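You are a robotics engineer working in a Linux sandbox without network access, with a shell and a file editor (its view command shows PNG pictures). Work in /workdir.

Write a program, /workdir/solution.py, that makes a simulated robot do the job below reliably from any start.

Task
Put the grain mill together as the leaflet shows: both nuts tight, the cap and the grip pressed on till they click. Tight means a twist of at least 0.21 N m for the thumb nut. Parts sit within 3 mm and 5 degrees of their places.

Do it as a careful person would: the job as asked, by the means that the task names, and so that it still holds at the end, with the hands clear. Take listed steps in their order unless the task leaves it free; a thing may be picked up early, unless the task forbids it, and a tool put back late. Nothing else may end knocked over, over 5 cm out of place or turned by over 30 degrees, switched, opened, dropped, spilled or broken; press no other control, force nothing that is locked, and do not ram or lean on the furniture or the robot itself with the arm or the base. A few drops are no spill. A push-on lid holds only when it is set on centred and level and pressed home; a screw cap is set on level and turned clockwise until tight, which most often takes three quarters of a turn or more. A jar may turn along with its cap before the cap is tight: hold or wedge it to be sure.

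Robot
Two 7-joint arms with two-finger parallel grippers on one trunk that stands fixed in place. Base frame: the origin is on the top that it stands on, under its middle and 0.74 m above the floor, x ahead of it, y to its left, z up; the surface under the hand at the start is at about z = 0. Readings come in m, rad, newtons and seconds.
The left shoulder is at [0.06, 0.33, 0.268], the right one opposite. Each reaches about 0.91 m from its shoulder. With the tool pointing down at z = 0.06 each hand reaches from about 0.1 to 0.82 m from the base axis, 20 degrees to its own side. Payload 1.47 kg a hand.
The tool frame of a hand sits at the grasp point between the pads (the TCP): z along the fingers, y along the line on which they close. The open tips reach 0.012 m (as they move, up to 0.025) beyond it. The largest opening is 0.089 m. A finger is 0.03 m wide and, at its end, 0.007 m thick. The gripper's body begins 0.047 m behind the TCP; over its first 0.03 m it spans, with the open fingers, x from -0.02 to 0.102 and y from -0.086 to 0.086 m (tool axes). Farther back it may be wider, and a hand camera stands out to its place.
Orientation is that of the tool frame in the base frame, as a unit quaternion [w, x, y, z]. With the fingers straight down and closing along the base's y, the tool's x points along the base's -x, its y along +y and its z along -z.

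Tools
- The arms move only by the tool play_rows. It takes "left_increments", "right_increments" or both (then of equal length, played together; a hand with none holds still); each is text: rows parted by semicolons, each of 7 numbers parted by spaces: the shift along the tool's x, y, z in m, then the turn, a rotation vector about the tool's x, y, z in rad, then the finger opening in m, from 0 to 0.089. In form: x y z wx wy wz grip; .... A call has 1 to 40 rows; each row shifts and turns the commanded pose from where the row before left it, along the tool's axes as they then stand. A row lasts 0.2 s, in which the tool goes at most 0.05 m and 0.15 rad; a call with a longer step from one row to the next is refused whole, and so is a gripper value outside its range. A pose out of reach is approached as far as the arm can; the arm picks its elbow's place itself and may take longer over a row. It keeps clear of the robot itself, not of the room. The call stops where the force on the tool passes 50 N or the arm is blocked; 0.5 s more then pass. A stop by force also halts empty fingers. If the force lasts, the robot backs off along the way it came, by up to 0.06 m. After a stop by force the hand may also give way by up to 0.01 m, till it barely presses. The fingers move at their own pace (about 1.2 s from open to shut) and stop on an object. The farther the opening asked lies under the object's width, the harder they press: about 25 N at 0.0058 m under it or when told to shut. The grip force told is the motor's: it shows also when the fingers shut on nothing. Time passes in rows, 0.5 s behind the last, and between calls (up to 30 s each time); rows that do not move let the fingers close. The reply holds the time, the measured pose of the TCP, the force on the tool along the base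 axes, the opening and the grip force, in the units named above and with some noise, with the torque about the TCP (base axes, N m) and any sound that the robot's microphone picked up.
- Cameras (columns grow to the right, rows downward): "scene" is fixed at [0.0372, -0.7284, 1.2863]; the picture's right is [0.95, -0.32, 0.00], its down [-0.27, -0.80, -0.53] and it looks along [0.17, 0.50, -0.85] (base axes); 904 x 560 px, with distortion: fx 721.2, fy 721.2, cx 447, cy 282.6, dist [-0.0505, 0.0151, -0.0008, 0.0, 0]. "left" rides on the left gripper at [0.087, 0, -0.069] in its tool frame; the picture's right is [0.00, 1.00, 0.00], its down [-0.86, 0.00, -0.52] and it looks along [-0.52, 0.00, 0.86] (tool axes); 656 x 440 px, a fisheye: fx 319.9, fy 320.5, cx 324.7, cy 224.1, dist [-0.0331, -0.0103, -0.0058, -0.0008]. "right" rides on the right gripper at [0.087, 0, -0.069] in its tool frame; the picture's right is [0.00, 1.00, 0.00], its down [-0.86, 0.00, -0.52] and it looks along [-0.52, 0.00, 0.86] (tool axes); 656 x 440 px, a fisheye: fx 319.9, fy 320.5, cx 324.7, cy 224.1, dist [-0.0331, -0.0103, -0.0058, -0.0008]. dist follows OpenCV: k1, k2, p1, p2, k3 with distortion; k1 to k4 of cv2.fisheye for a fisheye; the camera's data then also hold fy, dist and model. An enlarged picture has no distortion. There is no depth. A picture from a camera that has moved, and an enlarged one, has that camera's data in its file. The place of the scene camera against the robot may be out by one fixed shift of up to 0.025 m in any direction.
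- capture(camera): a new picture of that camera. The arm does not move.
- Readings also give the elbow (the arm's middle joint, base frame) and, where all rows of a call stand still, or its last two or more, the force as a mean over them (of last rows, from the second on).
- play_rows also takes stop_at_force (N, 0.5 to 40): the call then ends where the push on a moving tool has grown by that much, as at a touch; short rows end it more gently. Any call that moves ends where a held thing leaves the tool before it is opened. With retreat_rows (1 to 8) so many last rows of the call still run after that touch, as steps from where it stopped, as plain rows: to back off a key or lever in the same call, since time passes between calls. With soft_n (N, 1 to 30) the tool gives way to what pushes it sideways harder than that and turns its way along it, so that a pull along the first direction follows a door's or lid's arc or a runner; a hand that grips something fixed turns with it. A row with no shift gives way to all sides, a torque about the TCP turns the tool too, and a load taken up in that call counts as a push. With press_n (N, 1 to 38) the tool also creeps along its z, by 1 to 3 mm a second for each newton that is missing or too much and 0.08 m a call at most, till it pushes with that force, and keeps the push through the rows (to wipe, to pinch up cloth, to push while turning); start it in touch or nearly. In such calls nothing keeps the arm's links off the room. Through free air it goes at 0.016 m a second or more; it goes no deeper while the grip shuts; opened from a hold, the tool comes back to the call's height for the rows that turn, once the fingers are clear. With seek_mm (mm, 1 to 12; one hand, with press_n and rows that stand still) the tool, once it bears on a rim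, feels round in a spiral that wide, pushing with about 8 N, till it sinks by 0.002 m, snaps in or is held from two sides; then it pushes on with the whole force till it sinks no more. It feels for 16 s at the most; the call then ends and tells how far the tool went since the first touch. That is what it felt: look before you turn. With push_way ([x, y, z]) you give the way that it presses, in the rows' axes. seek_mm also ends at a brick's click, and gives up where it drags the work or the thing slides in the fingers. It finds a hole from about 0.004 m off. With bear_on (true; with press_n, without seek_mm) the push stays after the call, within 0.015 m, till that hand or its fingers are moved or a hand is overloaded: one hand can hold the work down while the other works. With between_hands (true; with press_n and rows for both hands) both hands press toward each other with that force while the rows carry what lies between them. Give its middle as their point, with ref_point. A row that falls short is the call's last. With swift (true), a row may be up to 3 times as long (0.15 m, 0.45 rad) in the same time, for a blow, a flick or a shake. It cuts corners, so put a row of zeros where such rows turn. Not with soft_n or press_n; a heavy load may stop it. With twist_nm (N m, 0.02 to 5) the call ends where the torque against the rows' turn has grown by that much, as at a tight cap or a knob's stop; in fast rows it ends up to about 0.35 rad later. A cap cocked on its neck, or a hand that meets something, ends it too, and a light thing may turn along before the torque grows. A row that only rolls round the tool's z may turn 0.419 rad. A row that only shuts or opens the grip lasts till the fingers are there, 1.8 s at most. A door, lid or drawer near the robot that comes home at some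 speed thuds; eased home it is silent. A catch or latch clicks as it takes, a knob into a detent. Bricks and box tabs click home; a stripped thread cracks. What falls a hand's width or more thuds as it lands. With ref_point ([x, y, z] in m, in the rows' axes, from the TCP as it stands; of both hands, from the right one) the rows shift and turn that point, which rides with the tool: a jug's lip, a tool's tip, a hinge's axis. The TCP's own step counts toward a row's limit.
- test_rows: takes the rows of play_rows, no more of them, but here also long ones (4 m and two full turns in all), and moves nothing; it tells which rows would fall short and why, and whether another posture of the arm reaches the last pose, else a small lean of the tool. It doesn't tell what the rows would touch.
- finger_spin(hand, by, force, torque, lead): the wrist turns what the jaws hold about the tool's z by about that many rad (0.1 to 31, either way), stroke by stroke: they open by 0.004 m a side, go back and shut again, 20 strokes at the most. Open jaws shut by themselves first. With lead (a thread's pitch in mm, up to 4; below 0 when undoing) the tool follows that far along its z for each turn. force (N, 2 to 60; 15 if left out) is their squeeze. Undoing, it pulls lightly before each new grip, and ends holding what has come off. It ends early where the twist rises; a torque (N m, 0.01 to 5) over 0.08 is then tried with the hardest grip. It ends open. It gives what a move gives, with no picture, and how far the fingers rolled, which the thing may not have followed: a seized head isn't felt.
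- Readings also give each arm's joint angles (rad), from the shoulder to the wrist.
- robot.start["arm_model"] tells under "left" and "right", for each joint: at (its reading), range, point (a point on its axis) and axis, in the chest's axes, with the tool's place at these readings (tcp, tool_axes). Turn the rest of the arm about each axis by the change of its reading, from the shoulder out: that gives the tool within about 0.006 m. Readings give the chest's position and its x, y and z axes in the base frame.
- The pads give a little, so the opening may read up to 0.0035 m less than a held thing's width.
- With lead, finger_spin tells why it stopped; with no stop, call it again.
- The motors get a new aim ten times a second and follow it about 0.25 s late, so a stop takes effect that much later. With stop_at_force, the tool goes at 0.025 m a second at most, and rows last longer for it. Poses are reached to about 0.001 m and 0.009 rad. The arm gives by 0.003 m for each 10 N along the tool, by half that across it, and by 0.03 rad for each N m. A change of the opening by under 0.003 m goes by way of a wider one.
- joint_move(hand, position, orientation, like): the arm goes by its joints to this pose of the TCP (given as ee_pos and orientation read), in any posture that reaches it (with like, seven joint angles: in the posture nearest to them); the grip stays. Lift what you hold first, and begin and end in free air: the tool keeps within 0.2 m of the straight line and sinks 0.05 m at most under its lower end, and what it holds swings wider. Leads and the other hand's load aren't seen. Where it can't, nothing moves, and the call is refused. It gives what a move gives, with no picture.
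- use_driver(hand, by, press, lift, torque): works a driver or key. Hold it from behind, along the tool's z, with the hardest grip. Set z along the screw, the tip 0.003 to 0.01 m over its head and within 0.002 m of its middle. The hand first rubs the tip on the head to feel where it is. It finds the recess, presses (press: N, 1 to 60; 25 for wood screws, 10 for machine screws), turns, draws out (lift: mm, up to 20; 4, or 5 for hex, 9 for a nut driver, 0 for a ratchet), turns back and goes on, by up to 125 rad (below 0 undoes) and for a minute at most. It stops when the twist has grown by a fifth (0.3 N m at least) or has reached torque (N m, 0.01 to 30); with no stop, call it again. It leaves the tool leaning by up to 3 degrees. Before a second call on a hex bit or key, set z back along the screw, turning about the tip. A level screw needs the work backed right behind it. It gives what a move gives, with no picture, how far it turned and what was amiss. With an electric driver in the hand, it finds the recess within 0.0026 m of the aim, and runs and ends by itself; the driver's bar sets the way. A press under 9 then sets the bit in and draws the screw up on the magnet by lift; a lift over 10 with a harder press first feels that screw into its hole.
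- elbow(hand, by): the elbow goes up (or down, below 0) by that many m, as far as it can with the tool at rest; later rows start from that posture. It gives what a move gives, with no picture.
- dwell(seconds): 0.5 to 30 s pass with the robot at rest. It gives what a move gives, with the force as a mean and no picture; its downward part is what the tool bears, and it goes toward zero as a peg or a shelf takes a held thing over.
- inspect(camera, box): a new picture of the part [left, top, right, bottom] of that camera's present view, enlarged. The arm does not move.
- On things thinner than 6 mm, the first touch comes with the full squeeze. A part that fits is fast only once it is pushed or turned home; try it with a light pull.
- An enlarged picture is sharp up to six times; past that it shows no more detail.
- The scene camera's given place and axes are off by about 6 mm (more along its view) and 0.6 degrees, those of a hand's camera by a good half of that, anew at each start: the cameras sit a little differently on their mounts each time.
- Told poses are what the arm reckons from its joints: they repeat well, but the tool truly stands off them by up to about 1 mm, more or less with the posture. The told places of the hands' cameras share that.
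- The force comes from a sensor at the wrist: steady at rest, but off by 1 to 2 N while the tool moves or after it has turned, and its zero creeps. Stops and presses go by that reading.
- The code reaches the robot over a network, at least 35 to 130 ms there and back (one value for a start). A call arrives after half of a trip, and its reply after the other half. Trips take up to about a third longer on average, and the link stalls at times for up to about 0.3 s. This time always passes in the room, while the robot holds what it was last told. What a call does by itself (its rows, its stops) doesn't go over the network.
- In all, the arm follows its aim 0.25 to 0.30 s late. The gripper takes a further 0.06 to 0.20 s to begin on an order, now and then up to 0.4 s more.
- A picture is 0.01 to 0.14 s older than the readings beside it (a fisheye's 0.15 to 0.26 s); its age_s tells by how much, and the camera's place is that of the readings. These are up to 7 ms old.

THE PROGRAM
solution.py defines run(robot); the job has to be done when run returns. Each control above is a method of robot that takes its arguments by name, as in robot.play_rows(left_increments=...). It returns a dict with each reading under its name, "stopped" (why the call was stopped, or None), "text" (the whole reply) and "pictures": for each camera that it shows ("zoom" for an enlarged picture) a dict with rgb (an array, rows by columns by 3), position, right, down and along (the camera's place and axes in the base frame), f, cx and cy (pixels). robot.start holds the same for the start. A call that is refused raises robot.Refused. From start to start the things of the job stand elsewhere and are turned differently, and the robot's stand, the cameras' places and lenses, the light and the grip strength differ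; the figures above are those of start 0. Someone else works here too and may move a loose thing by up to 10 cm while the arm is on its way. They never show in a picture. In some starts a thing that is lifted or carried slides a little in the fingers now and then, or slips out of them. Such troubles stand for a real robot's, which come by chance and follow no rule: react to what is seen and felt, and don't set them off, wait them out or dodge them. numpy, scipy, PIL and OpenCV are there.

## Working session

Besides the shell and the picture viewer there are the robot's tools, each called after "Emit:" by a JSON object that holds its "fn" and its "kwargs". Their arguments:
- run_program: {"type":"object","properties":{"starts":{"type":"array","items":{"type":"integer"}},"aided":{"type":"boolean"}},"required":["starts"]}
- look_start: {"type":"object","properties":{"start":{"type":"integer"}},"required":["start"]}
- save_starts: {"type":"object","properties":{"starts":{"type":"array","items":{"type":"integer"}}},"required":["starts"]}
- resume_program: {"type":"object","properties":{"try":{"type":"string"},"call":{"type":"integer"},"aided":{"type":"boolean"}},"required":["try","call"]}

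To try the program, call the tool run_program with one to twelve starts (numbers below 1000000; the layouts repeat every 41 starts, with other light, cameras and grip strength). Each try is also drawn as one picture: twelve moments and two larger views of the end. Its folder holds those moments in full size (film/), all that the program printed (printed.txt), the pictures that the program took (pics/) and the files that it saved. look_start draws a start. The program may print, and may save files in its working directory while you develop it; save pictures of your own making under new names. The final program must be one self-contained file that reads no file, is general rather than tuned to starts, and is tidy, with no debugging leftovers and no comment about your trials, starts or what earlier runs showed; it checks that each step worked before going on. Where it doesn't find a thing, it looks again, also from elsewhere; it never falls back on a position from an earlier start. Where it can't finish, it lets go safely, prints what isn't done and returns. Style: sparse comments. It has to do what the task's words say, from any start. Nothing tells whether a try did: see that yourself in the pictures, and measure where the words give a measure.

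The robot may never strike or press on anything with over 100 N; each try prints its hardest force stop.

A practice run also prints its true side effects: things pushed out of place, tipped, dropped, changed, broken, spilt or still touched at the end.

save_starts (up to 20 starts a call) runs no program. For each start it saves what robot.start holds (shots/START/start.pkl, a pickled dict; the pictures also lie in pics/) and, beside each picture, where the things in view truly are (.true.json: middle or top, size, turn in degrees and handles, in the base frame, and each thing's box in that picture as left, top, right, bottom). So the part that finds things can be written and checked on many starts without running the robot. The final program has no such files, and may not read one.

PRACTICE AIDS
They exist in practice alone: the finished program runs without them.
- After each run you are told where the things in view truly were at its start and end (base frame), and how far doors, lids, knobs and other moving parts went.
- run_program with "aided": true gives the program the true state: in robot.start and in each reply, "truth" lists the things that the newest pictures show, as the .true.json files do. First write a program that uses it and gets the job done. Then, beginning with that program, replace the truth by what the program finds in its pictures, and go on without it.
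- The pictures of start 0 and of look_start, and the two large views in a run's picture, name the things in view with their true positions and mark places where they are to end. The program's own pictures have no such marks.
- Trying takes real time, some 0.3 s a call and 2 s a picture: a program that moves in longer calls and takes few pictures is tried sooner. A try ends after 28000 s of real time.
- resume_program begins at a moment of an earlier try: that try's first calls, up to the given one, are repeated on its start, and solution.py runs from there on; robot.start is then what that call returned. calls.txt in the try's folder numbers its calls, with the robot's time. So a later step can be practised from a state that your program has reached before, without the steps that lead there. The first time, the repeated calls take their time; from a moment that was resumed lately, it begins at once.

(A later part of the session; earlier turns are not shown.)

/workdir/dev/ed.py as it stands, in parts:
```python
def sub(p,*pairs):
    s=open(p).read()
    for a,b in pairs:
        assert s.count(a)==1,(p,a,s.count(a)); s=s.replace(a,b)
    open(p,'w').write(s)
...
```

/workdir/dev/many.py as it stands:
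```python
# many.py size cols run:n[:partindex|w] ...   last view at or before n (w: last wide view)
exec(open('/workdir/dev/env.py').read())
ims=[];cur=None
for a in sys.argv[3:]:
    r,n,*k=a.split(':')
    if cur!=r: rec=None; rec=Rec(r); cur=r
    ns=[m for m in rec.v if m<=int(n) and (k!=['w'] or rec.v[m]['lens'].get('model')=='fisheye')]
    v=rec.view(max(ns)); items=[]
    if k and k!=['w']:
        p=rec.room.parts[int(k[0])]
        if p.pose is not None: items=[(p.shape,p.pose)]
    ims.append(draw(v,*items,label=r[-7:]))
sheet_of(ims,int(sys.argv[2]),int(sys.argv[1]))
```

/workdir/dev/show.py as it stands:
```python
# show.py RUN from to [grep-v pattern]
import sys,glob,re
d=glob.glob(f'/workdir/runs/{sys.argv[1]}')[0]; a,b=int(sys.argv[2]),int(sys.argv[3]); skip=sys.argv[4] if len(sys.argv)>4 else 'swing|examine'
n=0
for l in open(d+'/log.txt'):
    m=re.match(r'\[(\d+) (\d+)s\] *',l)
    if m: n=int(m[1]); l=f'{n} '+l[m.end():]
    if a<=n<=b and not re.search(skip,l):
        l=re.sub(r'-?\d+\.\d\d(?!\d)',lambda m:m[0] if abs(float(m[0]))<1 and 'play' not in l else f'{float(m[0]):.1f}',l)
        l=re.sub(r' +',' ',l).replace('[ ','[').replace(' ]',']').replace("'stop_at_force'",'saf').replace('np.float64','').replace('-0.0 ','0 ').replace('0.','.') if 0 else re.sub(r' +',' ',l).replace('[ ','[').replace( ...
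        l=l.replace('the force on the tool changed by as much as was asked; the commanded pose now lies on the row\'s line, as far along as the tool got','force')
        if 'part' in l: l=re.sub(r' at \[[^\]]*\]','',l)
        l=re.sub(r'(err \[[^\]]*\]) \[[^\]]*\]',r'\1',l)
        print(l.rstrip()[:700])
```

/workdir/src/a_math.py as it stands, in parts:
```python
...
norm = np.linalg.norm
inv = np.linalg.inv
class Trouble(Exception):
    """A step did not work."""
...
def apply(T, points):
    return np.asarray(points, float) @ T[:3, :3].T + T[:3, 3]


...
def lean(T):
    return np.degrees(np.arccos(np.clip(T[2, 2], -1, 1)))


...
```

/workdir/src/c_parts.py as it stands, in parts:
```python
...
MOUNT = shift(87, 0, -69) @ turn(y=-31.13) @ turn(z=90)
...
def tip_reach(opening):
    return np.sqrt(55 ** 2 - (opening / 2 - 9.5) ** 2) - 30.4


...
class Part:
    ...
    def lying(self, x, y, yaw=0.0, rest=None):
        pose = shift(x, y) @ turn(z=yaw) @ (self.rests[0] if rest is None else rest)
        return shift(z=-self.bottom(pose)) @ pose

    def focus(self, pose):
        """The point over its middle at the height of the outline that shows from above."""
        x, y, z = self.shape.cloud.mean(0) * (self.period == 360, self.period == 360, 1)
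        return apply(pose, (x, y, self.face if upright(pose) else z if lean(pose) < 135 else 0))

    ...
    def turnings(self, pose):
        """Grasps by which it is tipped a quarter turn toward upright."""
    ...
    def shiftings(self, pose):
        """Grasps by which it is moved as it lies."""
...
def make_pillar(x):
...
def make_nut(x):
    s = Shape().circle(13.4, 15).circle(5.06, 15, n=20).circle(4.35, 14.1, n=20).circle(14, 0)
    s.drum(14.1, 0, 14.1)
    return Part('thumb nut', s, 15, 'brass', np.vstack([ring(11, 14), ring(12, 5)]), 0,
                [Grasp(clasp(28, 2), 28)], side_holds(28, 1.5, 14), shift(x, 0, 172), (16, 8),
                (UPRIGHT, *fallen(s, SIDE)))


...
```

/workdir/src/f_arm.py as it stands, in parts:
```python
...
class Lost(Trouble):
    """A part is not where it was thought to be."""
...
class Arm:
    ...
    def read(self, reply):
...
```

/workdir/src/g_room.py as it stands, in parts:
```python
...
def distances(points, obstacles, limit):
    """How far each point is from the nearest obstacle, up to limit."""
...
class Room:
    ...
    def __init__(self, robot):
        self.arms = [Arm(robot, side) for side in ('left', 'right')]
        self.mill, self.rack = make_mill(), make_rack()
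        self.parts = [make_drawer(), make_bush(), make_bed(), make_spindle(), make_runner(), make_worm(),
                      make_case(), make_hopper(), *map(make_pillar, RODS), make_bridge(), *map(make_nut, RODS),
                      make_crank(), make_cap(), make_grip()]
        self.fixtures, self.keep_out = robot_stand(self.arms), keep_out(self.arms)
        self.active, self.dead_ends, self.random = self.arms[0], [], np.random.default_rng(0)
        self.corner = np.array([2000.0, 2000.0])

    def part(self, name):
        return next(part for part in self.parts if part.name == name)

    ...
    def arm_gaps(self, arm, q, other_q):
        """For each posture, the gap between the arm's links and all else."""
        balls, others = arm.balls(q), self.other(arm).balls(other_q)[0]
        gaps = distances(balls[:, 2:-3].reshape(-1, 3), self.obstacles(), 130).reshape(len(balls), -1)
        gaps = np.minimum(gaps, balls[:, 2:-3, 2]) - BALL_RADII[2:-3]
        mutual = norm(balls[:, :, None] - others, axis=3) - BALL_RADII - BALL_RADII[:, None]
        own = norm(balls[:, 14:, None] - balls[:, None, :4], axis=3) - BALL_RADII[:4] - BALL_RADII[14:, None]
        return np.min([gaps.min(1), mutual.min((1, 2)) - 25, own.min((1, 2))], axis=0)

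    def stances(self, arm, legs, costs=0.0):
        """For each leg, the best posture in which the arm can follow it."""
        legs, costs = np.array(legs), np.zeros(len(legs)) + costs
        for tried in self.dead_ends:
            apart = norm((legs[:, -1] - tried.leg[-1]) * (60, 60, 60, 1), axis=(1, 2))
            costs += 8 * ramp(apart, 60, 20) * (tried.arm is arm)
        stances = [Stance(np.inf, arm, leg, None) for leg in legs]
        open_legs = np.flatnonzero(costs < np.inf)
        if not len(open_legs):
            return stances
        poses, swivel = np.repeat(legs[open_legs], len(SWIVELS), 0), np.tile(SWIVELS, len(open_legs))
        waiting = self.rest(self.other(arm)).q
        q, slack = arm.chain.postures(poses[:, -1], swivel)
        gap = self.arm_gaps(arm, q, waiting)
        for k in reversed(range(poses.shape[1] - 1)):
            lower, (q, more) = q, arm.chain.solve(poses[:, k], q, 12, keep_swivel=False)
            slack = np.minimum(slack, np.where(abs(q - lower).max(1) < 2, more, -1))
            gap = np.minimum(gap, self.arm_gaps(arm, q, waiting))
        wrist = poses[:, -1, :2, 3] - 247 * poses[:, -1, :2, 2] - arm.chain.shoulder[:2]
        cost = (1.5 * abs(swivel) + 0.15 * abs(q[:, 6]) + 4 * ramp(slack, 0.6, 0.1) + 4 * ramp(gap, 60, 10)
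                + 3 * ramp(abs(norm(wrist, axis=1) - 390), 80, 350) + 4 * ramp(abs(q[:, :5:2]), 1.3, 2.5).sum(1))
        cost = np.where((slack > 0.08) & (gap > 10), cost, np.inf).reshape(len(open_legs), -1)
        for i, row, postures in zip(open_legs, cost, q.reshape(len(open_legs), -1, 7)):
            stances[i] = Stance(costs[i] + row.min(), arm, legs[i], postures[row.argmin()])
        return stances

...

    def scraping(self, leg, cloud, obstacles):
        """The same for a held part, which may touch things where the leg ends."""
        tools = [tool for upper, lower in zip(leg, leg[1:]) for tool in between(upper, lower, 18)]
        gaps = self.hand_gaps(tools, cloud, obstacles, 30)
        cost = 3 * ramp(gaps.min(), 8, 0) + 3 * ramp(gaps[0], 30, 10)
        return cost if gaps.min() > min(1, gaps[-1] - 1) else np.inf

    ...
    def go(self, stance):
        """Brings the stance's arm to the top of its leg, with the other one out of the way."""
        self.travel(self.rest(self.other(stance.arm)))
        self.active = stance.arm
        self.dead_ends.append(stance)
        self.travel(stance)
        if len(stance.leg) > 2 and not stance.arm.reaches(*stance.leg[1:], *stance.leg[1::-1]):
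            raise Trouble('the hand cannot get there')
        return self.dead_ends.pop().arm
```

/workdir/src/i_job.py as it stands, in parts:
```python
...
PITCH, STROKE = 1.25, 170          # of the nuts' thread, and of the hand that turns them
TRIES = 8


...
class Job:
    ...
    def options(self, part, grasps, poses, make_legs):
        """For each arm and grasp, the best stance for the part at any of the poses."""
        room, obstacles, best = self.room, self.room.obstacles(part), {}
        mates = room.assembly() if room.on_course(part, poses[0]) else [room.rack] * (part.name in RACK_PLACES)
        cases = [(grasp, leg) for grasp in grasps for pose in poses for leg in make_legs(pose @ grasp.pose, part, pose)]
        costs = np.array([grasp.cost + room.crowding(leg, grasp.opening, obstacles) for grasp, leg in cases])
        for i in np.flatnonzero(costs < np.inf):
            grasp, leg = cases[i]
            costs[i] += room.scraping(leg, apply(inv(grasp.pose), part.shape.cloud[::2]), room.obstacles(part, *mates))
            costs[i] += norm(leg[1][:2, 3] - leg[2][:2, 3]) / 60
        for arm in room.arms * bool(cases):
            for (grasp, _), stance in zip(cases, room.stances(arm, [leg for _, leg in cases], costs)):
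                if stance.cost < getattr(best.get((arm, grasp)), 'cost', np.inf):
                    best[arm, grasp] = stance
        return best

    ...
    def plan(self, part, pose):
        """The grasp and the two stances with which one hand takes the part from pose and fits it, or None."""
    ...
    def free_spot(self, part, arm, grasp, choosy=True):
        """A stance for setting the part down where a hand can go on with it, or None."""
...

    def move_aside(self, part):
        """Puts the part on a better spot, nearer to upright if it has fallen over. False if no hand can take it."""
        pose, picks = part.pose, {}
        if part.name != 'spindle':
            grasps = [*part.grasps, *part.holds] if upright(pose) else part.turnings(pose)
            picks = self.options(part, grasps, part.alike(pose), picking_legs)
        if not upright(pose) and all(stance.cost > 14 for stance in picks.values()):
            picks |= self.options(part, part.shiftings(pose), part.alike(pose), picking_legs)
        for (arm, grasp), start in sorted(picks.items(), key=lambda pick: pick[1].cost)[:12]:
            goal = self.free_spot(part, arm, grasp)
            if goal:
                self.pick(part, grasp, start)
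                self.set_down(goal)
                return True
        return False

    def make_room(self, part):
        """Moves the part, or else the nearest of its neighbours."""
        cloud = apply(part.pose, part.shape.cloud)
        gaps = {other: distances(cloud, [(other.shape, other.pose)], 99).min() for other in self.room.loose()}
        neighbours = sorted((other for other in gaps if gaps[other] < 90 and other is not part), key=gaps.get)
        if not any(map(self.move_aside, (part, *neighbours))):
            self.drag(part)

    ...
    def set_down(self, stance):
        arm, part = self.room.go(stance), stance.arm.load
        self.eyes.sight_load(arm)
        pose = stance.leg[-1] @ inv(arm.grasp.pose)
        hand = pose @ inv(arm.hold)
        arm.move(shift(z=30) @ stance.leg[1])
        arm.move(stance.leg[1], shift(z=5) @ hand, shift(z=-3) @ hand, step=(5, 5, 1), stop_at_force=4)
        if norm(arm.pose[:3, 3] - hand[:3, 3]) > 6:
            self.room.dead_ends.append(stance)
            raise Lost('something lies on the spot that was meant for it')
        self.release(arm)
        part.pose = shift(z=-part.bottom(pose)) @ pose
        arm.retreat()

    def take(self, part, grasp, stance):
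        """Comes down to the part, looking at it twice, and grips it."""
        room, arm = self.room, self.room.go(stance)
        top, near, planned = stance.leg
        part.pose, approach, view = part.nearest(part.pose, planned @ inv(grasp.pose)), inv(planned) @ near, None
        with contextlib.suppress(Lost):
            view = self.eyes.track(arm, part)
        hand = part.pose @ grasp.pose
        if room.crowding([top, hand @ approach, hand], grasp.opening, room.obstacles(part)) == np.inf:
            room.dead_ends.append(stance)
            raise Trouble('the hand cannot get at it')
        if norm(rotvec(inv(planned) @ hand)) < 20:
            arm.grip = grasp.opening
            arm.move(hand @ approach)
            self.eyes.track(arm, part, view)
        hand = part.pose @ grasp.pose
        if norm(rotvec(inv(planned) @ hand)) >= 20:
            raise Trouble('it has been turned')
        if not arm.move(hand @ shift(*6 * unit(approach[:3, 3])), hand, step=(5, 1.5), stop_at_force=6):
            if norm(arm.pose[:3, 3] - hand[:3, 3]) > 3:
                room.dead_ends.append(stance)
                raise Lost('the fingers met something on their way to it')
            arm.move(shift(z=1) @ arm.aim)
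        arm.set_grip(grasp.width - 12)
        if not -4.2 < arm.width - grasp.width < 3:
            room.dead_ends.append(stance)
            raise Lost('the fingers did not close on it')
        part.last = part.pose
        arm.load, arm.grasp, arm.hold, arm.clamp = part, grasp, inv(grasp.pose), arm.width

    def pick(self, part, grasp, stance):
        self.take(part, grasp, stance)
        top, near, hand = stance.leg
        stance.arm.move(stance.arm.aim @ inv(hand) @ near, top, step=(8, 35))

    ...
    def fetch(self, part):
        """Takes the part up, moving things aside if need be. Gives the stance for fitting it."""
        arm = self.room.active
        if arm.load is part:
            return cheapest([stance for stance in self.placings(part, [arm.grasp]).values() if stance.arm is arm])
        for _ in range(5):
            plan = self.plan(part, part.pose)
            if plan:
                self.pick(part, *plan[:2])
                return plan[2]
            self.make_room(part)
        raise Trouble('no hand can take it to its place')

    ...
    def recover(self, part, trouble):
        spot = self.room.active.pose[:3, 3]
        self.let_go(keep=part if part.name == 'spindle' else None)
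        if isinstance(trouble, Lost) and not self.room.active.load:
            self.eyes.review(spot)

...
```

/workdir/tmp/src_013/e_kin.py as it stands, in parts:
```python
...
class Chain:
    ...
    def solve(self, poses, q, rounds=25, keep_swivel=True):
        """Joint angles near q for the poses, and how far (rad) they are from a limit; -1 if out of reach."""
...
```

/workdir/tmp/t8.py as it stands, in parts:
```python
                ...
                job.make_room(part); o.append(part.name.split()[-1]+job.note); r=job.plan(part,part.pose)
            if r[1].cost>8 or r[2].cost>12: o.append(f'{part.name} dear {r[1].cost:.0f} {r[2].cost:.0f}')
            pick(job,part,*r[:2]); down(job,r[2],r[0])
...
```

```bash
cd /workdir && cat > tmp/e1.py <<'EOF'
exec(open('dev/ed.py').read())
sub('src/g_room.py',
("mutual.min((1, 2)) - 25, own.min((1, 2))], axis=0)","mutual.min((1, 2)) - 25, own.min((1, 2)) - 35], axis=0)"),
("""        gap = self.arm_gaps(arm, q, waiting)
        for k in reversed(range(poses.shape[1] - 1)):
            lower, (q, more) = q, arm.chain.solve(poses[:, k], q, 12, keep_swivel=False)
            slack = np.minimum(slack, np.where(abs(q - lower).max(1) < 2, more, -1))
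            gap = np.minimum(gap, self.arm_gaps(arm, q, waiting))
""","""        gap = self.arm_gaps(arm, q, waiting)
        rising = list(poses.swapaxes(0, 1))[-2::-1]
        if len(rising) > 1:
            rising[-1:] = np.linspace(*rising[-2:], 4)[1:]
        for pose in rising:
            lower, (q, more) = q, arm.chain.solve(pose, q, 10, keep_swivel=False)
            smooth = (abs(q - lower).max(1) < 2) & (abs(q - lower)[:, 4] < 0.9) & (abs(q[:, 4]) < 2)
            slack = np.minimum(slack, np.where(smooth, more, -1))
            gap = np.minimum(gap, self.arm_gaps(arm, q, waiting))
"""),
("""        self.active, self.dead_ends, self.random = self.arms[0], [], np.random.default_rng(0)
        self.corner = np.array([2000.0, 2000.0])
""","""        self.corner, self.random = np.array([2000.0, 2000.0]), np.random.default_rng(0)
        self.active, self.stance, self.dead_ends = self.arms[0], None, []
"""),
("        self.active = stance.arm\n","        self.active, self.stance = stance.arm, stance\n"),
("""    def scraping(self""","""    def screened(self, hand, point, obstacles):
        \"\"\"True if something stands between the hand's camera and the point.\"\"\"
        return distances(np.linspace(apply(hand, MOUNT[:3, 3]), point, 40), obstacles, 1).min() < 0

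    def scraping(self"""))
sub('src/i_job.py',
("            costs[i] += norm(leg[1][:2, 3] - leg[2][:2, 3]) / 60\n",
"""            costs[i] += norm(leg[1][:2, 3] - leg[2][:2, 3]) / 60
            costs[i] += 9 * (not mates and room.screened(leg[1], part.focus(leg[2] @ inv(grasp.pose)), obstacles))
"""),
("            self.room.dead_ends.append(stance)\n            raise Lost('something lies on","            raise Lost('something lies on"),
("            room.dead_ends.append(stance)\n            raise Trouble('the hand cannot get at","            raise Trouble('the hand cannot get at"),
("                room.dead_ends.append(stance)\n                raise Lost('the fingers met","                raise Lost('the fingers met"),
("            room.dead_ends.append(stance)\n            raise Lost('the fingers did not","            raise Lost('the fingers did not"),
("            room.dead_ends.append(stance)\n            raise Lost('the fingers met","            raise Lost('the fingers met"),
("        spot = self.room.active.pose[:3, 3]\n","        spot = self.room.active.pose[:3, 3]\n        self.room.dead_ends.append(self.room.stance)\n"),
("""            if plan:
                self.pick(part, *plan[:2])
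                return plan[2]
            self.make_room(part)
""","""            if not plan:
                self.make_room(part)
            elif plan[1].cost < AWKWARD or not self.move_aside(part, plan[1].cost - 5):
                self.pick(part, *plan[:2])
                return plan[2]
"""),
("TRIES = 8\n","AWKWARD = 16                       # cost of a pick above which the part is first moved to a better spot\nTRIES = 10\n"),
("def move_aside(self, part):","def move_aside(self, part, limit=np.inf):"),
("            goal = self.free_spot(part, arm, grasp)\n","            goal = start.cost < limit and self.free_spot(part, arm, grasp)\n"),
)
EOF
python tmp/e1.py && sed -i 's/if r\[1\].cost>8 or/if r[1].cost>7 or/' tmp/t8.py && (python tmp/t8.py 0 1 2 3 4 5 6 7 8 9 > tmp/o1.txt 2>&1 &) ; (cd /workdir; python tmp/t8.py 10 11 12 13 14 15 16 17 18 19 > tmp/o2.txt 2>&1 &) ; python dev/show.py 019_start5 975 1045 'examine|judge|swing' | cut -c1-260
```

```text
976 track crank (525.5 -67.7 17.1 h170.2 l90.3)
977 play left 7 {} True at [458.5 -25.5 71.4] err [0.3 0.8 0.0] F [-0.7 0. 0.3] w 37.2
978 track crank (525.6 -68.1 15.7 h169.8 l91.4)
979 play left 13 {saf: 6} True at [457.8 -24.4 26.4] err [-0.4 0.4 0.3] F [0. 0.1 -0.1] w 37.2
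980 play left 1 {} True at [458. -24.5 26.7] err [-0.2 0.3 0.7] F [0. -0.1 0.1] w 24.8
981 play left 13 {} True err [0.0 0.7 0.3] F [-0.2 -0.1 -0.9] w 24.8 part [2.9 166.0 277.8] [70.1 -75.3 -80.3]
984 sight_load 0.69 [0.55 -0.2 0.68] [-0.21 -1.1 -0.] w 24.8
985 play left 6 {} True err [-0.4 -0.8 1.0] F [-0.1 -0.1 -0.9] w 24.8 part [-360.5 261.7 92.5] [89.6 -28.1 -35.5]
986 . play_rows {saf: 4} stopped in row 23 (left hand): force
986 play left 23 {saf: 4} False err [0.3 -0.5 3.3] F [-0.1 0.1 0.6] w 24.8 part [-359.9 261.9 18.4] [89.6 -27.5 -36.1]
987 play left 1 {} True at [547.8 256.5 27.2] err [0.3 -0.5 -0.1] F [-0.3 0. 0.5] w 36.7
988 play left 5 {} True at [547. 256.8 72.3] err [-0.6 -0.0 -0.1] F [0. 0.2 0.6] w 36.7
989 play left 2 {} True at [548.2 258.2 101.6] err [-0.0 0.1 0.3] F [0.4 0.1 0.2] w 36.7
990 play left 8 {} True at [547.8 258.1 285.5] err [-0.4 -0.0 -0.8] F [-0.4 0. 0.] w 36.7
990 PLAN crank None
990 PLAN crank ('left', 22, 0, 1, 0, -100, 90)
993 track crank (618.5 293.1 21.1 h-129.8 l91.6)
994 play left 7 {} True at [508.1 285.9 67.4] err [0.5 -0.3 0.4] F [-1.3 -0.2 -0.4] w 20.1
995 track crank (617.3 293.2 20.3 h-130.2 l92.6)
996 play left 13 {saf: 6} True at [527.6 271.5 30.2] err [0.2 0.0 0.2] F [0.3 0. -0.3] w 20.1
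997 play left 1 {} True at [527.4 271.6 30.2] err [0.0 0.1 0.2] F [0.2 0. -0.2] w 0.0
997 TROUBLE crank Lost('the fingers did not close on it') ['_experiment', 'fetch', 'make_room', 'move_aside', 'pick', 'pick', 'take']
998 play left 1 {} True at [527.4 271.6 30.1] err [0.0 0.1 0.1] F [0.2 0. -0.1] w 12.1
999 play left 2 {} True at [507.6 286.1 67.8] err [-0.0 -0.1 0.8] F [0.1 -0.3 -0.3] w 12.1
1000 play left 9 {} True at [509.4 289.7 290.6] err [0.1 -0.0 0.3] F [0. -0.1 -0.1] w 12.1
1001 play left 1 {} True at [509.3 289.4 290.3] err [0.1 -0.3 0.0] F [0.3 -0.1 0.] w 88.7
1003 track stone case (370.2 284.9 0.12 h-93.7 l0.2)
1004 track grain hopper (472.0 183.2 0.08 h90.0 l0.1)
1005 track thumb nut (515.6 387.2 0.20 h-165.0 l0.8)
1006 track crank (619.8 289.2 23.6 h-129.5 l92.9)
1006 ===== crank
1006 PLAN crank None
1006 PLAN crank ('left', 22, 0, 3, 0, 160, 90)
1009 track crank (617.5 295.5 16.6 h-127.2 l93.0)
1010 play left 7 {} True at [517.3 293. 68.8] err [0.2 0.9 0.4] F [0.1 -0.4 2.4] w 26.9
1011 track crank (619.4 295.2 11.8 h-127.6 l91.5)
1012 play left 14 {saf: 6} True at [537.7 272.6 30.9] err [0.3 0.4 1.7] F [-1.1 0.6 4.4] w 26.9
1013 . play_rows {} stopped in row 1 (left hand): the held thing left the tool; the commanded pose is now the measured one
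1013 TROUBLE crank Trouble('the left arm was held up') ['_experiment', 'fetch', 'make_room', 'move_aside', 'pick', 'pick', 'take', 'set_grip', 'play']
1014 play left 1 {} True at [537.9 271.9 29.9] err [0.5 -0.3 0.7] F [0.5 -2. 2.4] w 15.6
1015 play left 2 {} True at [517.4 292.1 69.1] err [0.3 0. 0.7] F [0.4 -0.8 -0.1] w 16.0
1016 play left 9 {} True at [515. 283.8 291.] err [-0.5 -1.4 0.5] F [0.4 -0.6 -0.6] w 16.0
1017 play left 1 {} True at [515.1 284.2 290.9] err [-0.4 -0.7 0.4] F [0.3 -0.4 -0.6] w 88.7
1017 ===== crank
1017 PLAN crank None
1017 PLAN crank ('left', 22, 0, 3, 0, 160, 90)
1020 track crank (628.0 296.9 11.7 h-124.2 l91.9)
1021 play left 7 {} True at [519.9 281.6 67.1] err [0.5 -0.1 -0.2] F [0.1 -0.2 -0.1] w 19.2
1022 track crank (624.5 298.6 11.9 h-123.4 l90.6)
1023 play left 13 {saf: 6} True at [539. 265.8 30.7] err [0.7 -0.1 -0.1] F [0.3 -0.1 0.2] w 19.2
1024 play left 1 {} True at [539. 265.7 30.7] err [0.7 -0.2 -0.1] F [0. -0.1 0.4] w 0.0
1024 TROUBLE crank Lost('the fingers did not close on it') ['_experiment', 'fetch', 'make_room', 'move_aside', 'pick', 'pick', 'take']
1025 play left 1 {} True at [539. 265.8 31.2] err [0.7 -0.1 0.4] F [0. 0.1 0.3] w 12.1
1026 play left 2 {} True at [519.2 281.9 67.2] err [-0.2 0.1 -0.1] F [0.3 -0.1 0.] w 12.1
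1027 play left 9 {} True at [509.8 285.5 290.5] err [-0.0 0.1 0.2] F [0.2 -0.1 -0.1] w 12.1
1028 play left 1 {} True at [510. 285.6 290.6] err [0.2 0.1 0.3] F [0. 0. 0.1] w 88.7
1030 track stone case (370.1 285.5 0.29 h-93.8 l0.3)
1031 track grain hopper (471.8 183.1 0.10 h90.0 l0.2)
1032 track thumb nut (516.0 387.5 0.37 h-165.0 l1.5)
1033 track crank (628.1 295.9 15.1 h-122.4 l90.2)
1033 ===== crank
1033 PLAN crank None
1033 PLAN crank ('left', 22, 0, 3, 0, 160, 90)
1036 track crank (629.3 297.0 11.4 h-122.8 l89.1)
1037 play left 7 {} True at [522.9 278.6 67.4] err [0. -0.4 -0.0] F [0.6 0.4 0.2] w 20.1
1038 track crank (627.7 297.4 10.9 h-123.4 l89.8)
1039 play left 13 {saf: 6} True at [541.8 265.2 30.6] err [0.1 -0.3 0.6] F [0. -0.5 0.4] w 20.1
1040 play left 1 {} True at [541.8 265.3 30.6] err [0.1 -0.2 0.6] F [-0.1 -0.3 0.3] w 0.0
1040 TROUBLE crank Lost('the fingers did not close on it') ['_experiment', 'fetch', 'make_room', 'move_aside', 'pick', 'pick', 'take']
1041 play left 1 {} True at [541.8 265.3 30.6] err [0.1 -0.2 0.6] F [-0.2 -0.2 0.3] w 12.1
1042 play left 2 {} True at [522.6 278.8 67.] err [-0.3 -0.2 -0.4] F [0. 0. -0.5] w 12.1
1043 play left 9 {} True at [519.5 276.2 290.4] err [-0.3 0.2 0.1] F [0.3 -0.3 0.2] w 12.1
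1044 play left 1 {} True at [519.7 276.3 290.3] err [-0.1 0.3 0.0] F [0.2 -0.4 0.3] w 88.7
```

```bash
cd /workdir && python dev/many.py 500 4 019_start5:978:13 019_start5:993:13 019_start5:995:13 019_start5:1038:13 019_start14:944:13 019_start14:953:13 019_start14:971:13 019_start14:940:w; python dev/show.py 019_start14 930 957 'examine|judge|swing' | cut -c1-200
```

```text
930 play right 1 {} True at [229.6 -448.9 295.7] err [-0.8 0.8 0.3] F [0.4 -0.1 -0.1] w 88.3
933 identify crank 0.64 (258.2 -412.8 13.9 h-52.5 l93.6)
934 identify crank 0.61 (249.7 -402.7 19.0 h-52.3 l90.9)
935 identify crank 0.47 (300.5 -468.5 11.4 h127.1 l91.2)
936 identify crank 0.51 (263.2 -420.1 14.0 h-52.5 l91.0)
937 identify crank 0.47 (247.3 -398.2 14.6 h-53.0 l91.1)
938 identify crank 0.76 (251.4 -404.4 14.8 h-52.6 l90.9)
939 identify crank 0.22 (224.3 -400.7 3.7 h-52.9 l14.9)
940 identify crank 0.38 (243.1 -392.9 11.2 h-52.8 l90.8)
941 identify crank 0.63 (253.2 -406.0 12.3 h-52.7 l92.2)
943 identify crank 0.69 (252.2 -407.2 13.9 h-52.3 l88.2)
943 ===== crank
943 PLAN crank None
943 PLAN crank ('right', 22, 0, 5, 0, 100, 90)
946 track crank (251.2 -404.2 12.3 h-53.0 l92.1)
946 TROUBLE crank Trouble('the hand cannot get at it') ['_experiment', 'fetch', 'make_room', 'move_aside', 'pick', 'pick', 'take']
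947 play right 1 {} True at [228.8 -520. 290.4] err [0.2 0.3 0.7] F [0.2 0.2 0.] w 88.8
948 play right 1 {} True at [228.8 -520. 290.4] err [0.2 0.3 0.7] F [0.2 0.3 0.] w 88.8
948 ===== crank
948 PLAN crank None
948 PLAN crank ('right', 16, 0, 9, 2, 40, 90)
951 track crank (251.3 -404.4 10.9 h-52.7 l89.7)
952 play right 7 {} True at [230.7 -513.9 64.] err [-0.1 -0.0 0.1] F [-0.3 0.7 0.1] w 19.6
953 track crank (251.9 -404.7 10.9 h-52.9 l90.1)
954 play right 12 {saf: 6} True at [255.4 -496. 32.2] err [0.2 -0.2 1.1] F [0.2 -0.3 -0.1] w 19.6
955 play right 1 {} True at [255.3 -496.1 32.1] err [0.1 -0.3 0.8] F [0.1 -0.5 0.2] w 0.0
955 TROUBLE crank Lost('the fingers did not close on it') ['_experiment', 'fetch', 'make_room', 'move_aside', 'pick', 'pick', 'take']
956 play right 1 {} True at [255.3 -496.1 32.1] err [0.1 -0.3 0.8] F [0.2 -0.3 0.2] w 12.0
957 play right 2 {} True at [230.5 -514.1 64.4] err [-0.3 -0.2 0.5] F [0.2 -0.1 -0.3] w 12.0
```

View /workdir/tmp/a.png

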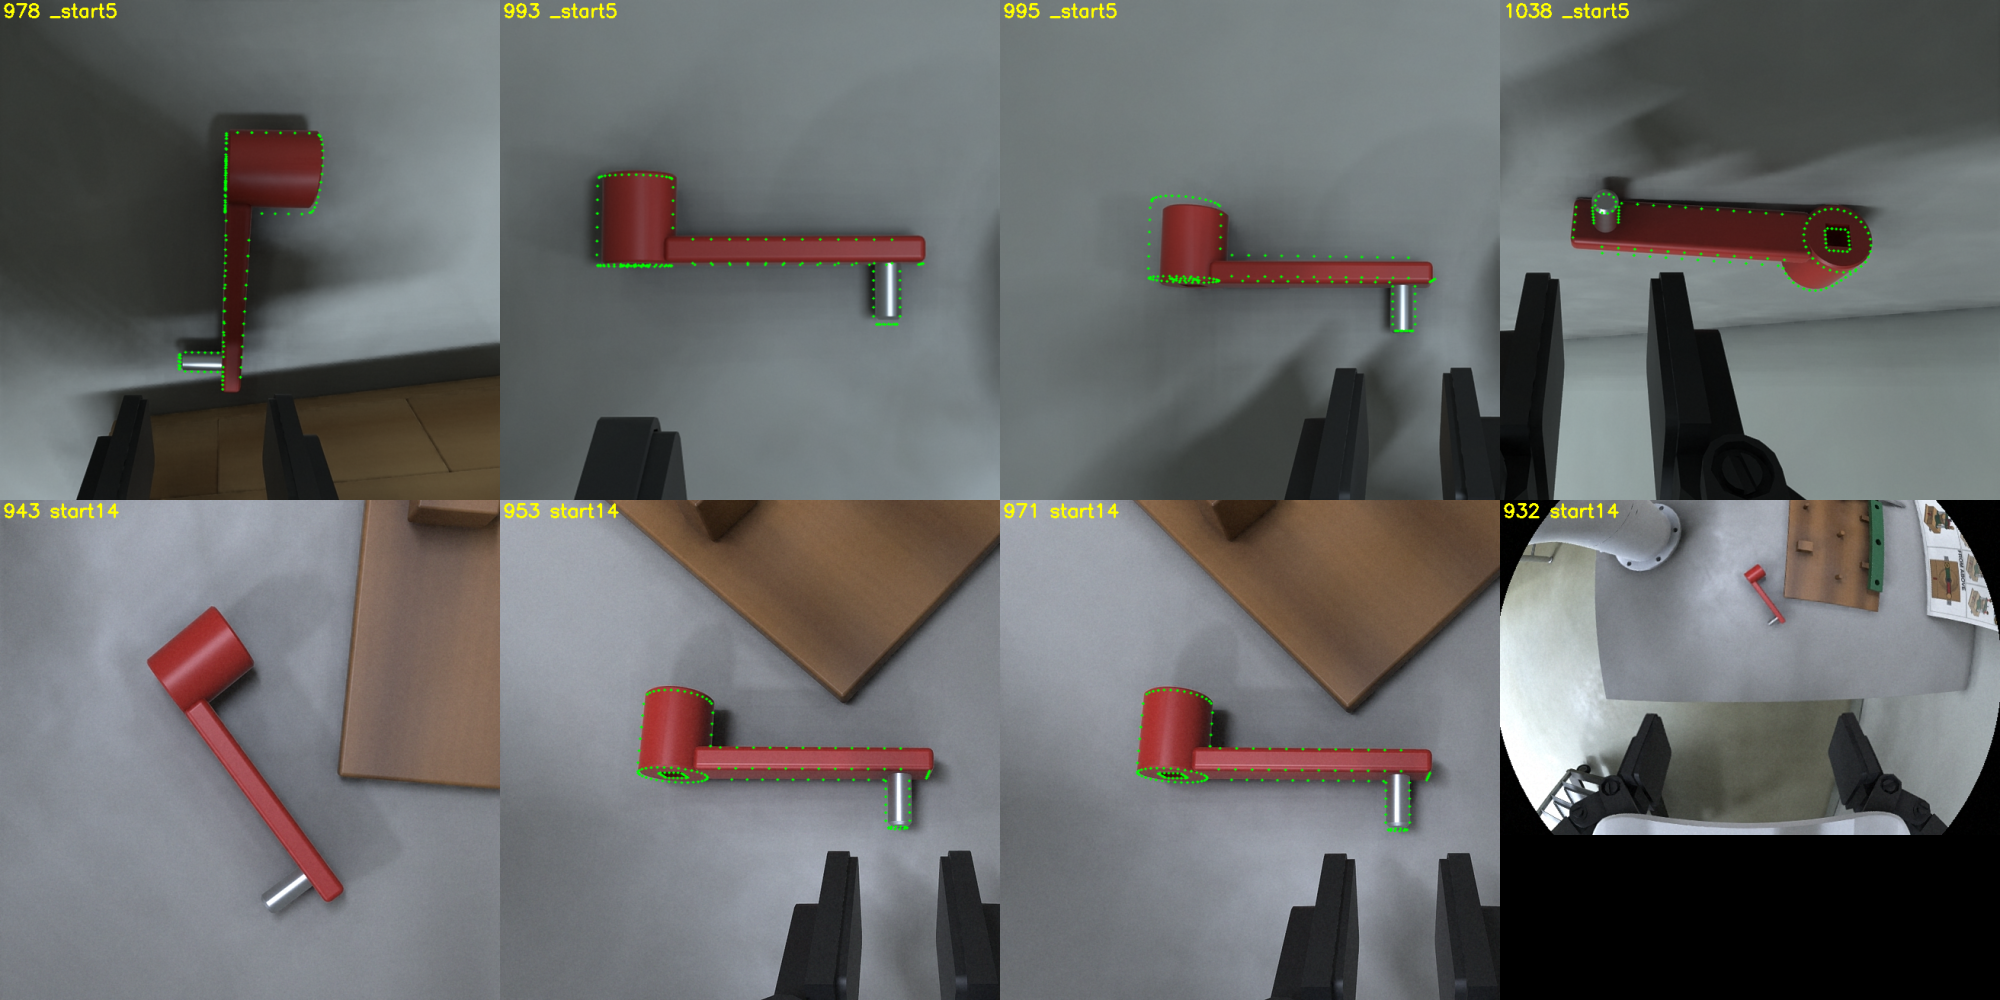

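```bash
cd /workdir && python dev/show.py 019_start5 993 995 'swing' | cut -c1-160; grep -h "track crank (" runs/019_start{0,7,8,10}/log.txt | awk '{print $1,$NF}' | tr '\n' ' '; cat > tmp/t20.py <<'EOF'
exec(open('/workdir/dev/env.py').read())
for mk in (make_crank,make_bush,make_bed,make_spindle,make_worm,lambda:make_pillar(0),lambda:make_nut(0),make_cap,make_grip):
    p=mk()
    for rest in p.rests[1:]:
        P=p.lying(0,0,rest=rest)
        for nm,gs in (('turn',p.turnings(P)),('shift',p.shiftings(P))):
            o=[]
            for g in gs:
                x,y,z=apply(inv(g.pose),p.shape.cloud).T
                d=np.minimum(15.5-abs(x),tip_reach(g.width)-z)
                dep=min(d[(s*y>g.width/2-1.0)&(s*y<50)].max() for s in (1,-1))
                o.append(f'{180-lean(P@g.pose):.0f}:{g.width:.0f}/{dep:.1f}')
            print(p.name,round(lean(P)),nm,' '.join(sorted(set(o))))
EOF
python tmp/t20.py
```

```text
993 judge crank 0.67 [0.85 -2.3 -0.81] [-0.06 0.34 -2.3]
993 track crank (618.5 293.1 21.1 h-129.8 l91.6)
994 play left 7 {} True at [508.1 285.9 67.4] err [0.5 -0.3 0.4] F [-1.3 -0.2 -0.4] w 20.1
995 judge crank 0.57 [-1.3 -0.54 0.78] [5.4 0.8 1.6]
995 judge crank 0.49 [-0.73 -1. 1.4] [3.7 0.78 4.9]
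995 judge crank 0.57 [-0.14 -0.78 -0.59] [3.6 0.02 -0.39]
995 judge crank 0.50 [-1.4 -2.1 -0.21] [-1.9 1.1 -3.0]
995 judge crank 0.51 [0.55 1.9 0.3] [3.2 0.03 -1.4]
995 judge crank 0.49 [0.33 1.0 1.9] [2.9 0.48 2.6]
995 judge crank 0.32 [-0.9 -2.5 0.55] [-7.9 0.07 2.9]
995 examine crank (618.5 293.1 21.1 h-129.8 l91.6) 0.59 (618.3 294.8 20.0 h-129.6 l95.3)
995 track crank (617.3 293.2 20.3 h-130.2 l92.6)
[683 l15.1) [685 l14.3) [730 l14.5) [751 l14.4) [771 l14.5) [839 l14.5) [941 l13.9) [943 l14.2) [629 l18.8) [670 l20.4) [745 l21.3) [904 l20.3) [906 l21.3) [929 l16.6) [931 l16.5) [195 l14.9) [1108 l14.3) [1363 l14.6) [1365 l13.4) [1428 l7.4) [1430 l9.2) [1588 l13.8) [713 l14.7) [754 l15.4) [939 l15.3) [984 l14.0) [986 l13.8) [1010 l15.5) [1012 l15.8) [1032 l15.3) [1034 l15.6) crank 90 turn 36:8/1.4 36:8/3.2 45:8/1.3 45:8/3.5 54:8/1.9 54:8/4.3
crank 90 shift 1:24/10.4 1:24/8.4 1:24/8.7 1:26/4.4 1:7/10.5 1:7/10.8 1:8/2.6 1:8/5.6 1:8/8.5 1:8/8.6 20:24/3.0 20:24/6.4 20:24/6.5 20:26/3.9 20:6/0.2 20:7/1.0 20:7/7.6 20:7/7.8 20:7/8.5 20:8/3.4 20:8/4.7 20:8/5.5 40:24/5.6 40:26/4.4 40:7/6.9 40:7/7.4 40:7/7.9 40:8/1.3 40:8/3.2 40:8/5.2 56:15/0.4 56:24/7.1 56:26/1.3 56:26/6.9 56:7/6.4 56:7/7.7 56:7/8.1 56:8/2.1 56:8/4.6
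crank 90 turn 36:8/1.4 36:8/3.2 45:8/1.3 45:8/3.5 54:8/1.9 54:8/4.3
crank 90 shift 1:24/10.4 1:24/8.4 1:24/8.7 1:26/4.4 1:7/5.0 1:7/5.4 1:7/5.7 1:8/2.6 1:8/5.6 1:8/8.5 1:8/8.6 20:24/3.0 20:24/6.4 20:24/6.5 20:26/3.9 20:6/0.2 20:7/1.0 20:7/2.3 20:7/2.4 20:7/4.2 20:8/3.4 20:8/5.5 40:24/5.6 40:26/4.4 40:7/2.5 40:7/3.2 40:7/4.0 40:8/1.3 40:8/3.2 40:8/5.2 56:23/0.4 56:24/7.1 56:26/1.3 56:26/6.9 56:7/3.0 56:7/3.1 56:8/2.1 56:8/4.6
bearing bush 90 turn 36:21/7.1 45:21/7.7 54:21/7.3
bearing bush 90 shift 1:21/11.1 1:21/5.1 1:23/12.0 1:23/13.5 20:21/3.3 20:21/6.7 20:21/7.0 20:21/7.4 20:23/12.7 20:23/9.1 40:18/1.5 40:21/4.9 40:21/5.5 40:21/6.2 40:23/11.0 40:23/5.0 56:16/7.0 56:21/5.6 56:21/6.5 56:21/7.3 56:23/10.9 56:23/4.5
bearing bush 180 turn 36:19/0.2 45:18/2.1 54:21/0.0
bearing bush 180 shift 1:21/7.7 1:21/9.3 20:21/2.4 20:21/5.8 40:18/1.3 40:21/5.2 56:18/1.8 56:21/6.8
bed stone 90 turn 36:58/12.7 45:58/12.2 54:58/12.6
bed stone 90 shift 1:18/14.2 1:18/14.4 1:58/13.6 1:58/14.4 20:18/14.4 20:18/14.8 20:18/15.4 20:58/12.4 20:58/12.6 40:18/14.9 40:18/15.1 40:58/11.1 40:58/13.2 40:58/14.2 56:18/14.0 56:18/15.4 56:58/10.3 56:58/15.1
bed stone 180 turn 36:58/10.5 45:58/10.4 54:58/10.6
bed stone 180 shift 1:52/13.7 1:52/14.7 20:52/12.3 20:52/12.7 40:52/10.5 40:52/10.9 56:52/10.7 56:52/11.2
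spindle 93 turn 36:10/7.9 36:9/5.3 45:10/7.4 45:9/4.2 54:10/6.9 54:9/5.0
spindle 93 shift 1:10/1.5 1:10/10.7 1:10/10.8 1:10/4.6 1:10/9.0 1:9/7.7 1:9/7.9 20:10/3.2 20:10/5.4 20:10/6.0 20:10/7.5 20:10/8.3 20:7/4.9 20:8/5.0 20:9/5.8 40:10/1.4 40:10/4.5 40:10/4.9 40:10/5.2 40:10/7.8 40:8/0.0 40:9/4.8 40:9/4.9 56:10/1.3 56:10/6.2 56:10/6.9 56:11/4.5 56:8/3.6 56:8/4.5 56:9/5.3
feed worm 90 turn 36:23/6.8 45:23/7.1 54:23/8.4
feed worm 90 shift 1:21/13.4 1:21/15.3 1:23/11.9 1:23/12.1 1:23/12.2 20:21/11.9 20:21/15.2 20:23/8.1 20:23/8.2 40:21/14.6 40:21/9.7 40:23/4.9 40:23/6.4 40:23/6.8 56:21/13.8 56:21/9.0 56:23/4.7 56:23/6.7 56:23/7.1
pillar 90 turn 36:18/2.9 45:18/2.6 54:18/4.0
pillar 90 shift 1:18/5.3 1:18/5.4 1:18/5.5 20:18/2.6 20:18/3.0 20:18/3.3 40:18/1.5 40:18/2.1 40:18/2.4 40:18/3.0 56:18/2.5 56:18/2.9 56:18/3.8
thumb nut 90 turn 36:28/8.6 45:28/8.6 54:28/9.5
thumb nut 90 shift 1:14/14.0 1:14/14.1 1:14/14.7 1:28/12.5 1:28/8.5 20:14/14.2 20:14/15.3 20:28/9.0 20:28/9.3 40:14/13.1 40:14/13.6 40:28/6.2 40:28/8.5 56:14/12.4 56:14/15.2 56:28/5.7 56:28/8.8
spindle cap 90 turn 36:21/5.6 45:21/6.0 54:21/7.3
spindle cap 90 shift 1:15/13.5 1:15/14.5 1:21/11.1 1:21/8.2 20:15/10.6 20:15/15.3 20:21/6.0 20:21/7.5 40:15/13.2 40:15/8.0 40:21/3.5 40:21/5.9 56:15/12.6 56:15/7.5 56:21/3.9 56:21/5.5
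spindle cap 180 turn 36:21/6.0 45:21/6.0 54:21/6.9
spindle cap 180 shift 1:21/13.0 1:21/7.6 20:21/5.9 20:21/9.3 40:21/1.6 40:21/8.0 56:21/0.5 56:21/8.8
crank grip 84 turn 36:28/7.0 45:28/7.2 54:28/7.7
crank grip 84 shift 1:24/6.0 1:28/13.7 1:28/7.8 1:28/8.1 1:50/13.5 1:50/9.9 20:24/1.6 20:28/10.4 20:28/6.6 20:28/7.4 20:50/13.9 20:50/9.0 40:23/3.4 40:28/2.4 40:28/7.0 40:28/9.7 40:50/11.8 40:50/5.3 56:22/5.1 56:28/0.7 56:28/10.0 56:28/7.9 56:50/11.9 56:50/3.8
```

```bash
cd /workdir && python dev/show.py 019_start10 466 484 'swing|examine|judge' | cut -c1-250; grep -h 'TROUBLE.*slipped' runs/019_*/log.txt | grep arrive | cut -c1-220; cat tmp/o1.txt tmp/o2.txt
```

```text
466 play left 1 {} True at [339.8 163.4 40.1] err [-0.4 -0. -0.2] F [0.3 -0.2 0.2] w 76.2
467 play left 13 {} True err [-0.7 0.6 -0.1] F [0.4 -0.1 -2.] w 76.2 part [-277.3 43.5 259.7] [-0.1 -0.2 172.6]
471 sight_load 0.31 [0. -0. 0.] [0. -0. 0.] w 76.2
472 play left 2 {} True err [-0.2 0.3 0.2] F [0.5 0. -1.7] w 76.2 part [-0.3 -0.3 216.2] [-0.3 0.1 179.8]
473 sight_mill 0.81 [0.08 -0.57 -0.38] [-0. 0.02 -0.06]
474 sight_load 0.32 [0. -0. 0.] [0. -0. 0.] w 76.2
475 . play_rows {saf: 5} stopped in row 6 (left hand): force
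475 play left 8 {saf: 5} False err [-0.3 0.1 13.] F [-0.2 0. -2.] w 76.2 part [-0.1 -0.3 203.3] [-0.1 0.0 179.9]
476 sight_load 0.29 [0. -0. 0.] [0. -0. 0.] w 76.2
477 . play_rows {'press_n': 8, 'seek_mm': 3} the left tool went since the first touch: [0.0027, -0.0025, -0.0078] | stopped in row 4 (left hand): it sank and bears again, or is held from two sides; the commanded pose is now the measured one
477 play left 4 {'press_n': 8, 'seek_mm': 3} False err [2.6 -2.6 -7.9] F [-0.2 -3.1 -1.1] w 76.2 part [0.7 1.9 195.7] [-5.0 -1.6 -177.7]
478 . play_rows {saf: 5} stopped in row 2 (left hand): force
478 play left 2 {saf: 5} False err [1.2 -2.9 5.4] F [-0.7 -2.9 -2.3] w 76.2 part [2. 0.8 195.9] [-2.3 -0.8 -179.0]
479 sight_load 0.29 [0. -0. 0.] [0. -0. 0.] w 76.2
480 play left 17 {'press_n': 4} True err [-0.7 0.2 -11.9] F [-1.1 -0.4 -1.8] w 74.8 part [1.4 1.4 183.5] [-2.4 -0.8 -178.9]
481 . play_rows {saf: 5} stopped in row 20 (left hand): force
481 play left 36 {saf: 5} False err [-1.7 -0.3 53.3] F [-1.6 -2.8 -2.8] w 74.8 part [0.4 -1.8 112.4] [-0.3 0.3 179.9]
482 sight_load 0.30 [0. -0. 0.] [0. -0. 0.] w 74.8
483 . play_rows {'press_n': 8, 'seek_mm': 3} the left tool went since the first touch: [0.0033, -0.0005, -0.0067] | stopped in row 4 (left hand): it sank and bears again, or is held from two sides; the commanded pose is now the measured one
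483 LOSE stone case
483 TROUBLE stone case Lost('it slipped out of the fingers') ['_experiment', 'insert', 'lower', 'press', 'play', 'arrive']
484 play left 1 {} True at [319.9 -116.3 144.9] err [-0.1 0.2 0.] F [-0.2 0.1 0.1] w 85.7
[483 812s] TROUBLE stone case Lost('it slipped out of the fingers') ['_experiment', 'insert', 'lower', 'press', 'play', 'arrive']
[887 1575s] TROUBLE thumb nut Lost('it slipped out of the fingers') ['_experiment', 'fetch', 'make_room', 'move_aside', 'set_down', 'move', 'play', 'arrive']
[558 1078s] TROUBLE spindle Lost('it slipped out of the fingers') ['_experiment', 'fetch', 'make_room', 'move_aside', 'pick', 'pick', 'move', 'play', 'arrive']
[189 340s] TROUBLE bearing bush Lost('it slipped out of the fingers') ['_experiment', 'fetch', 'pick', 'pick', 'move', 'play', 'arrive']
[949 1487s] TROUBLE feed worm Lost('it slipped out of the fingers') ['_experiment', 'fetch', 'make_room', 'move_aside', 'pick', 'pick', 'move', 'play', 'arrive']
[1191 1903s] TROUBLE pillar Lost('it slipped out of the fingers') ['_experiment', 'fetch', 'make_room', 'move_aside', 'pick', 'pick', 'move', 'play', 'arrive']
```

```bash
cd /workdir && python dev/many.py 500 4 019_start10:464:6 019_start10:471:6 019_start10:474:6 019_start10:482:6 019_start10:886:11 019_start10:886:12 019_start14:555:3 019_start8:1188:9; python dev/show.py 019_start10 461 466 'swing|examine' | cut -c1-200; python dev/show.py 019_start10 878 887 'swing|examine|judge' | cut -c1-200; python dev/show.py 019_start14 553 558 'swing|examine|judge' | cut -c1-200;  for n in 189 949 1191; do python dev/show.py 019_start8 $((n-3)) $n 'swing|examine|judge|TROUBLE|LOSE' | cut -c1-160; done
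```

```text
462 judge stone case 0.81 [0.02 0.46 -0.64] [0.24 0.04 0.11]
462 track stone case (326.0 165.1 0.24 h82.6 l0.4)
463 play left 7 {} True at [362.2 161. 76.8] err [-0.1 0.5 -0.3] F [0.1 -0.1 0.2] w 88.4
464 judge stone case 0.80 [0.36 0.07 -1.0] [-0.76 -0.01 -0.04]
464 track stone case (329.9 164.7 0.15 h82.6 l0.2)
465 play left 12 {saf: 6} True at [339.8 163.4 40.] err [-0.4 -0. -0.3] F [0.3 -0.1 0.] w 88.4
466 play left 1 {} True at [339.8 163.4 40.1] err [-0.4 -0. -0.2] F [0.3 -0.2 0.2] w 76.2
878 play right 7 {} True at [453.5 -128.2 66.2] err [0.0 0.9 -0.7] F [-4.3 1.1 0.7] w 39.1
879 track thumb nut (472.9 -171.3 13.8 h106.5 l85.5)
880 play right 12 {saf: 6} True at [465.1 -152.1 31.9] err [0.5 0.3 -0.1] F [0.3 0. 0.2] w 39.1
881 play right 1 {} True at [465.1 -151.9 32.] err [0.5 0.5 -0.0] F [0.6 0.2 0.] w 27.5
882 play right 13 {} True err [-0.1 -0.3 0.0] F [-0.1 -0.3 -0.6] w 27.5 part [34.2 154.9 274.3] [113.5 24.7 -113.6]
884 . joint_move {'hand': 'right'} heard: thud
886 sight_load 0.13 [0. 0. 0.] [0. -0. -0.] w 26.9
887 . play_rows {} stopped in row 1 (right hand): the held thing left the tool; the commanded pose is now the measured one
887 LOSE thumb nut
887 TROUBLE thumb nut Lost('it slipped out of the fingers') ['_experiment', 'fetch', 'make_room', 'move_aside', 'set_down', 'move', 'play', 'arrive']
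553 track pillar (375.2 -410.7 8.8 h165.0 l0.1)
554 play right 6 {} True at [378.8 -411.3 146.9] err [-0.4 0.4 0.5] F [-0.5 -0.1 0.5] w 29.5
555 track pillar (374.6 -410.5 8.3 h165.0 l0.4)
556 play right 12 {saf: 6} True at [378.8 -411. 101.3] err [-0.2 0.6 0.4] F [0.2 0.4 0.] w 29.5
557 play right 1 {} True at [378.8 -411. 101.3] err [-0.2 0.6 0.4] F [0.2 0.1 0.1] w 17.5
558 . play_rows {} stopped in row 8 (right hand): the held thing left the tool; the commanded pose is now the measured one
558 LOSE pillar
558 TROUBLE spindle Lost('it slipped out of the fingers') ['_experiment', 'fetch', 'make_room', 'move_aside', 'pick', 'pick', 'move', 'play', 'arrive']
186 track bearing bush (305.9 -452.8 0.02 h160.0 l0.2)
187 play right 13 {saf: 6} True at [306. -452.8 38.6] err [0.0 -0.0 0.5] F [0.1 0.1 0.1] w 34.0
188 play right 1 {} True at [306. -452.8 38.6] err [0.0 -0.0 0.5] F [0. 0. 0.1] w 21.2
189 . play_rows {} stopped in row 10 (right hand): the held thing left the tool; the commanded pose is now the measured one
946 track feed worm (490.9 492.4 11.8 h-92.1 l89.9)
947 play left 13 {saf: 6} True at [461.3 493.4 29.9] err [0.1 -0.4 0.1] F [0.2 0.3 0.1] w 35.6
948 play left 1 {} True at [461.3 493.5 30.] err [0.1 -0.3 0.2] F [-0.3 0.1 -0.2] w 22.8
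949 . play_rows {} stopped in row 7 (left hand): the held thing left the tool; the commanded pose is now the measured one
1188 track thumb nut (424.3 -86.1 0.26 h119.5 l1.1)
1189 play right 14 {saf: 6} True at [425.6 -90. 29.9] err [-0.3 -0.1 0.1] F [0. -0.1 -0.2] w 40.4
1190 play right 1 {} True at [425.7 -90.1 30.3] err [-0.2 -0.2 0.5] F [-0.1 0. -0.2] w 27.2
1191 . play_rows {} heard: thud
```

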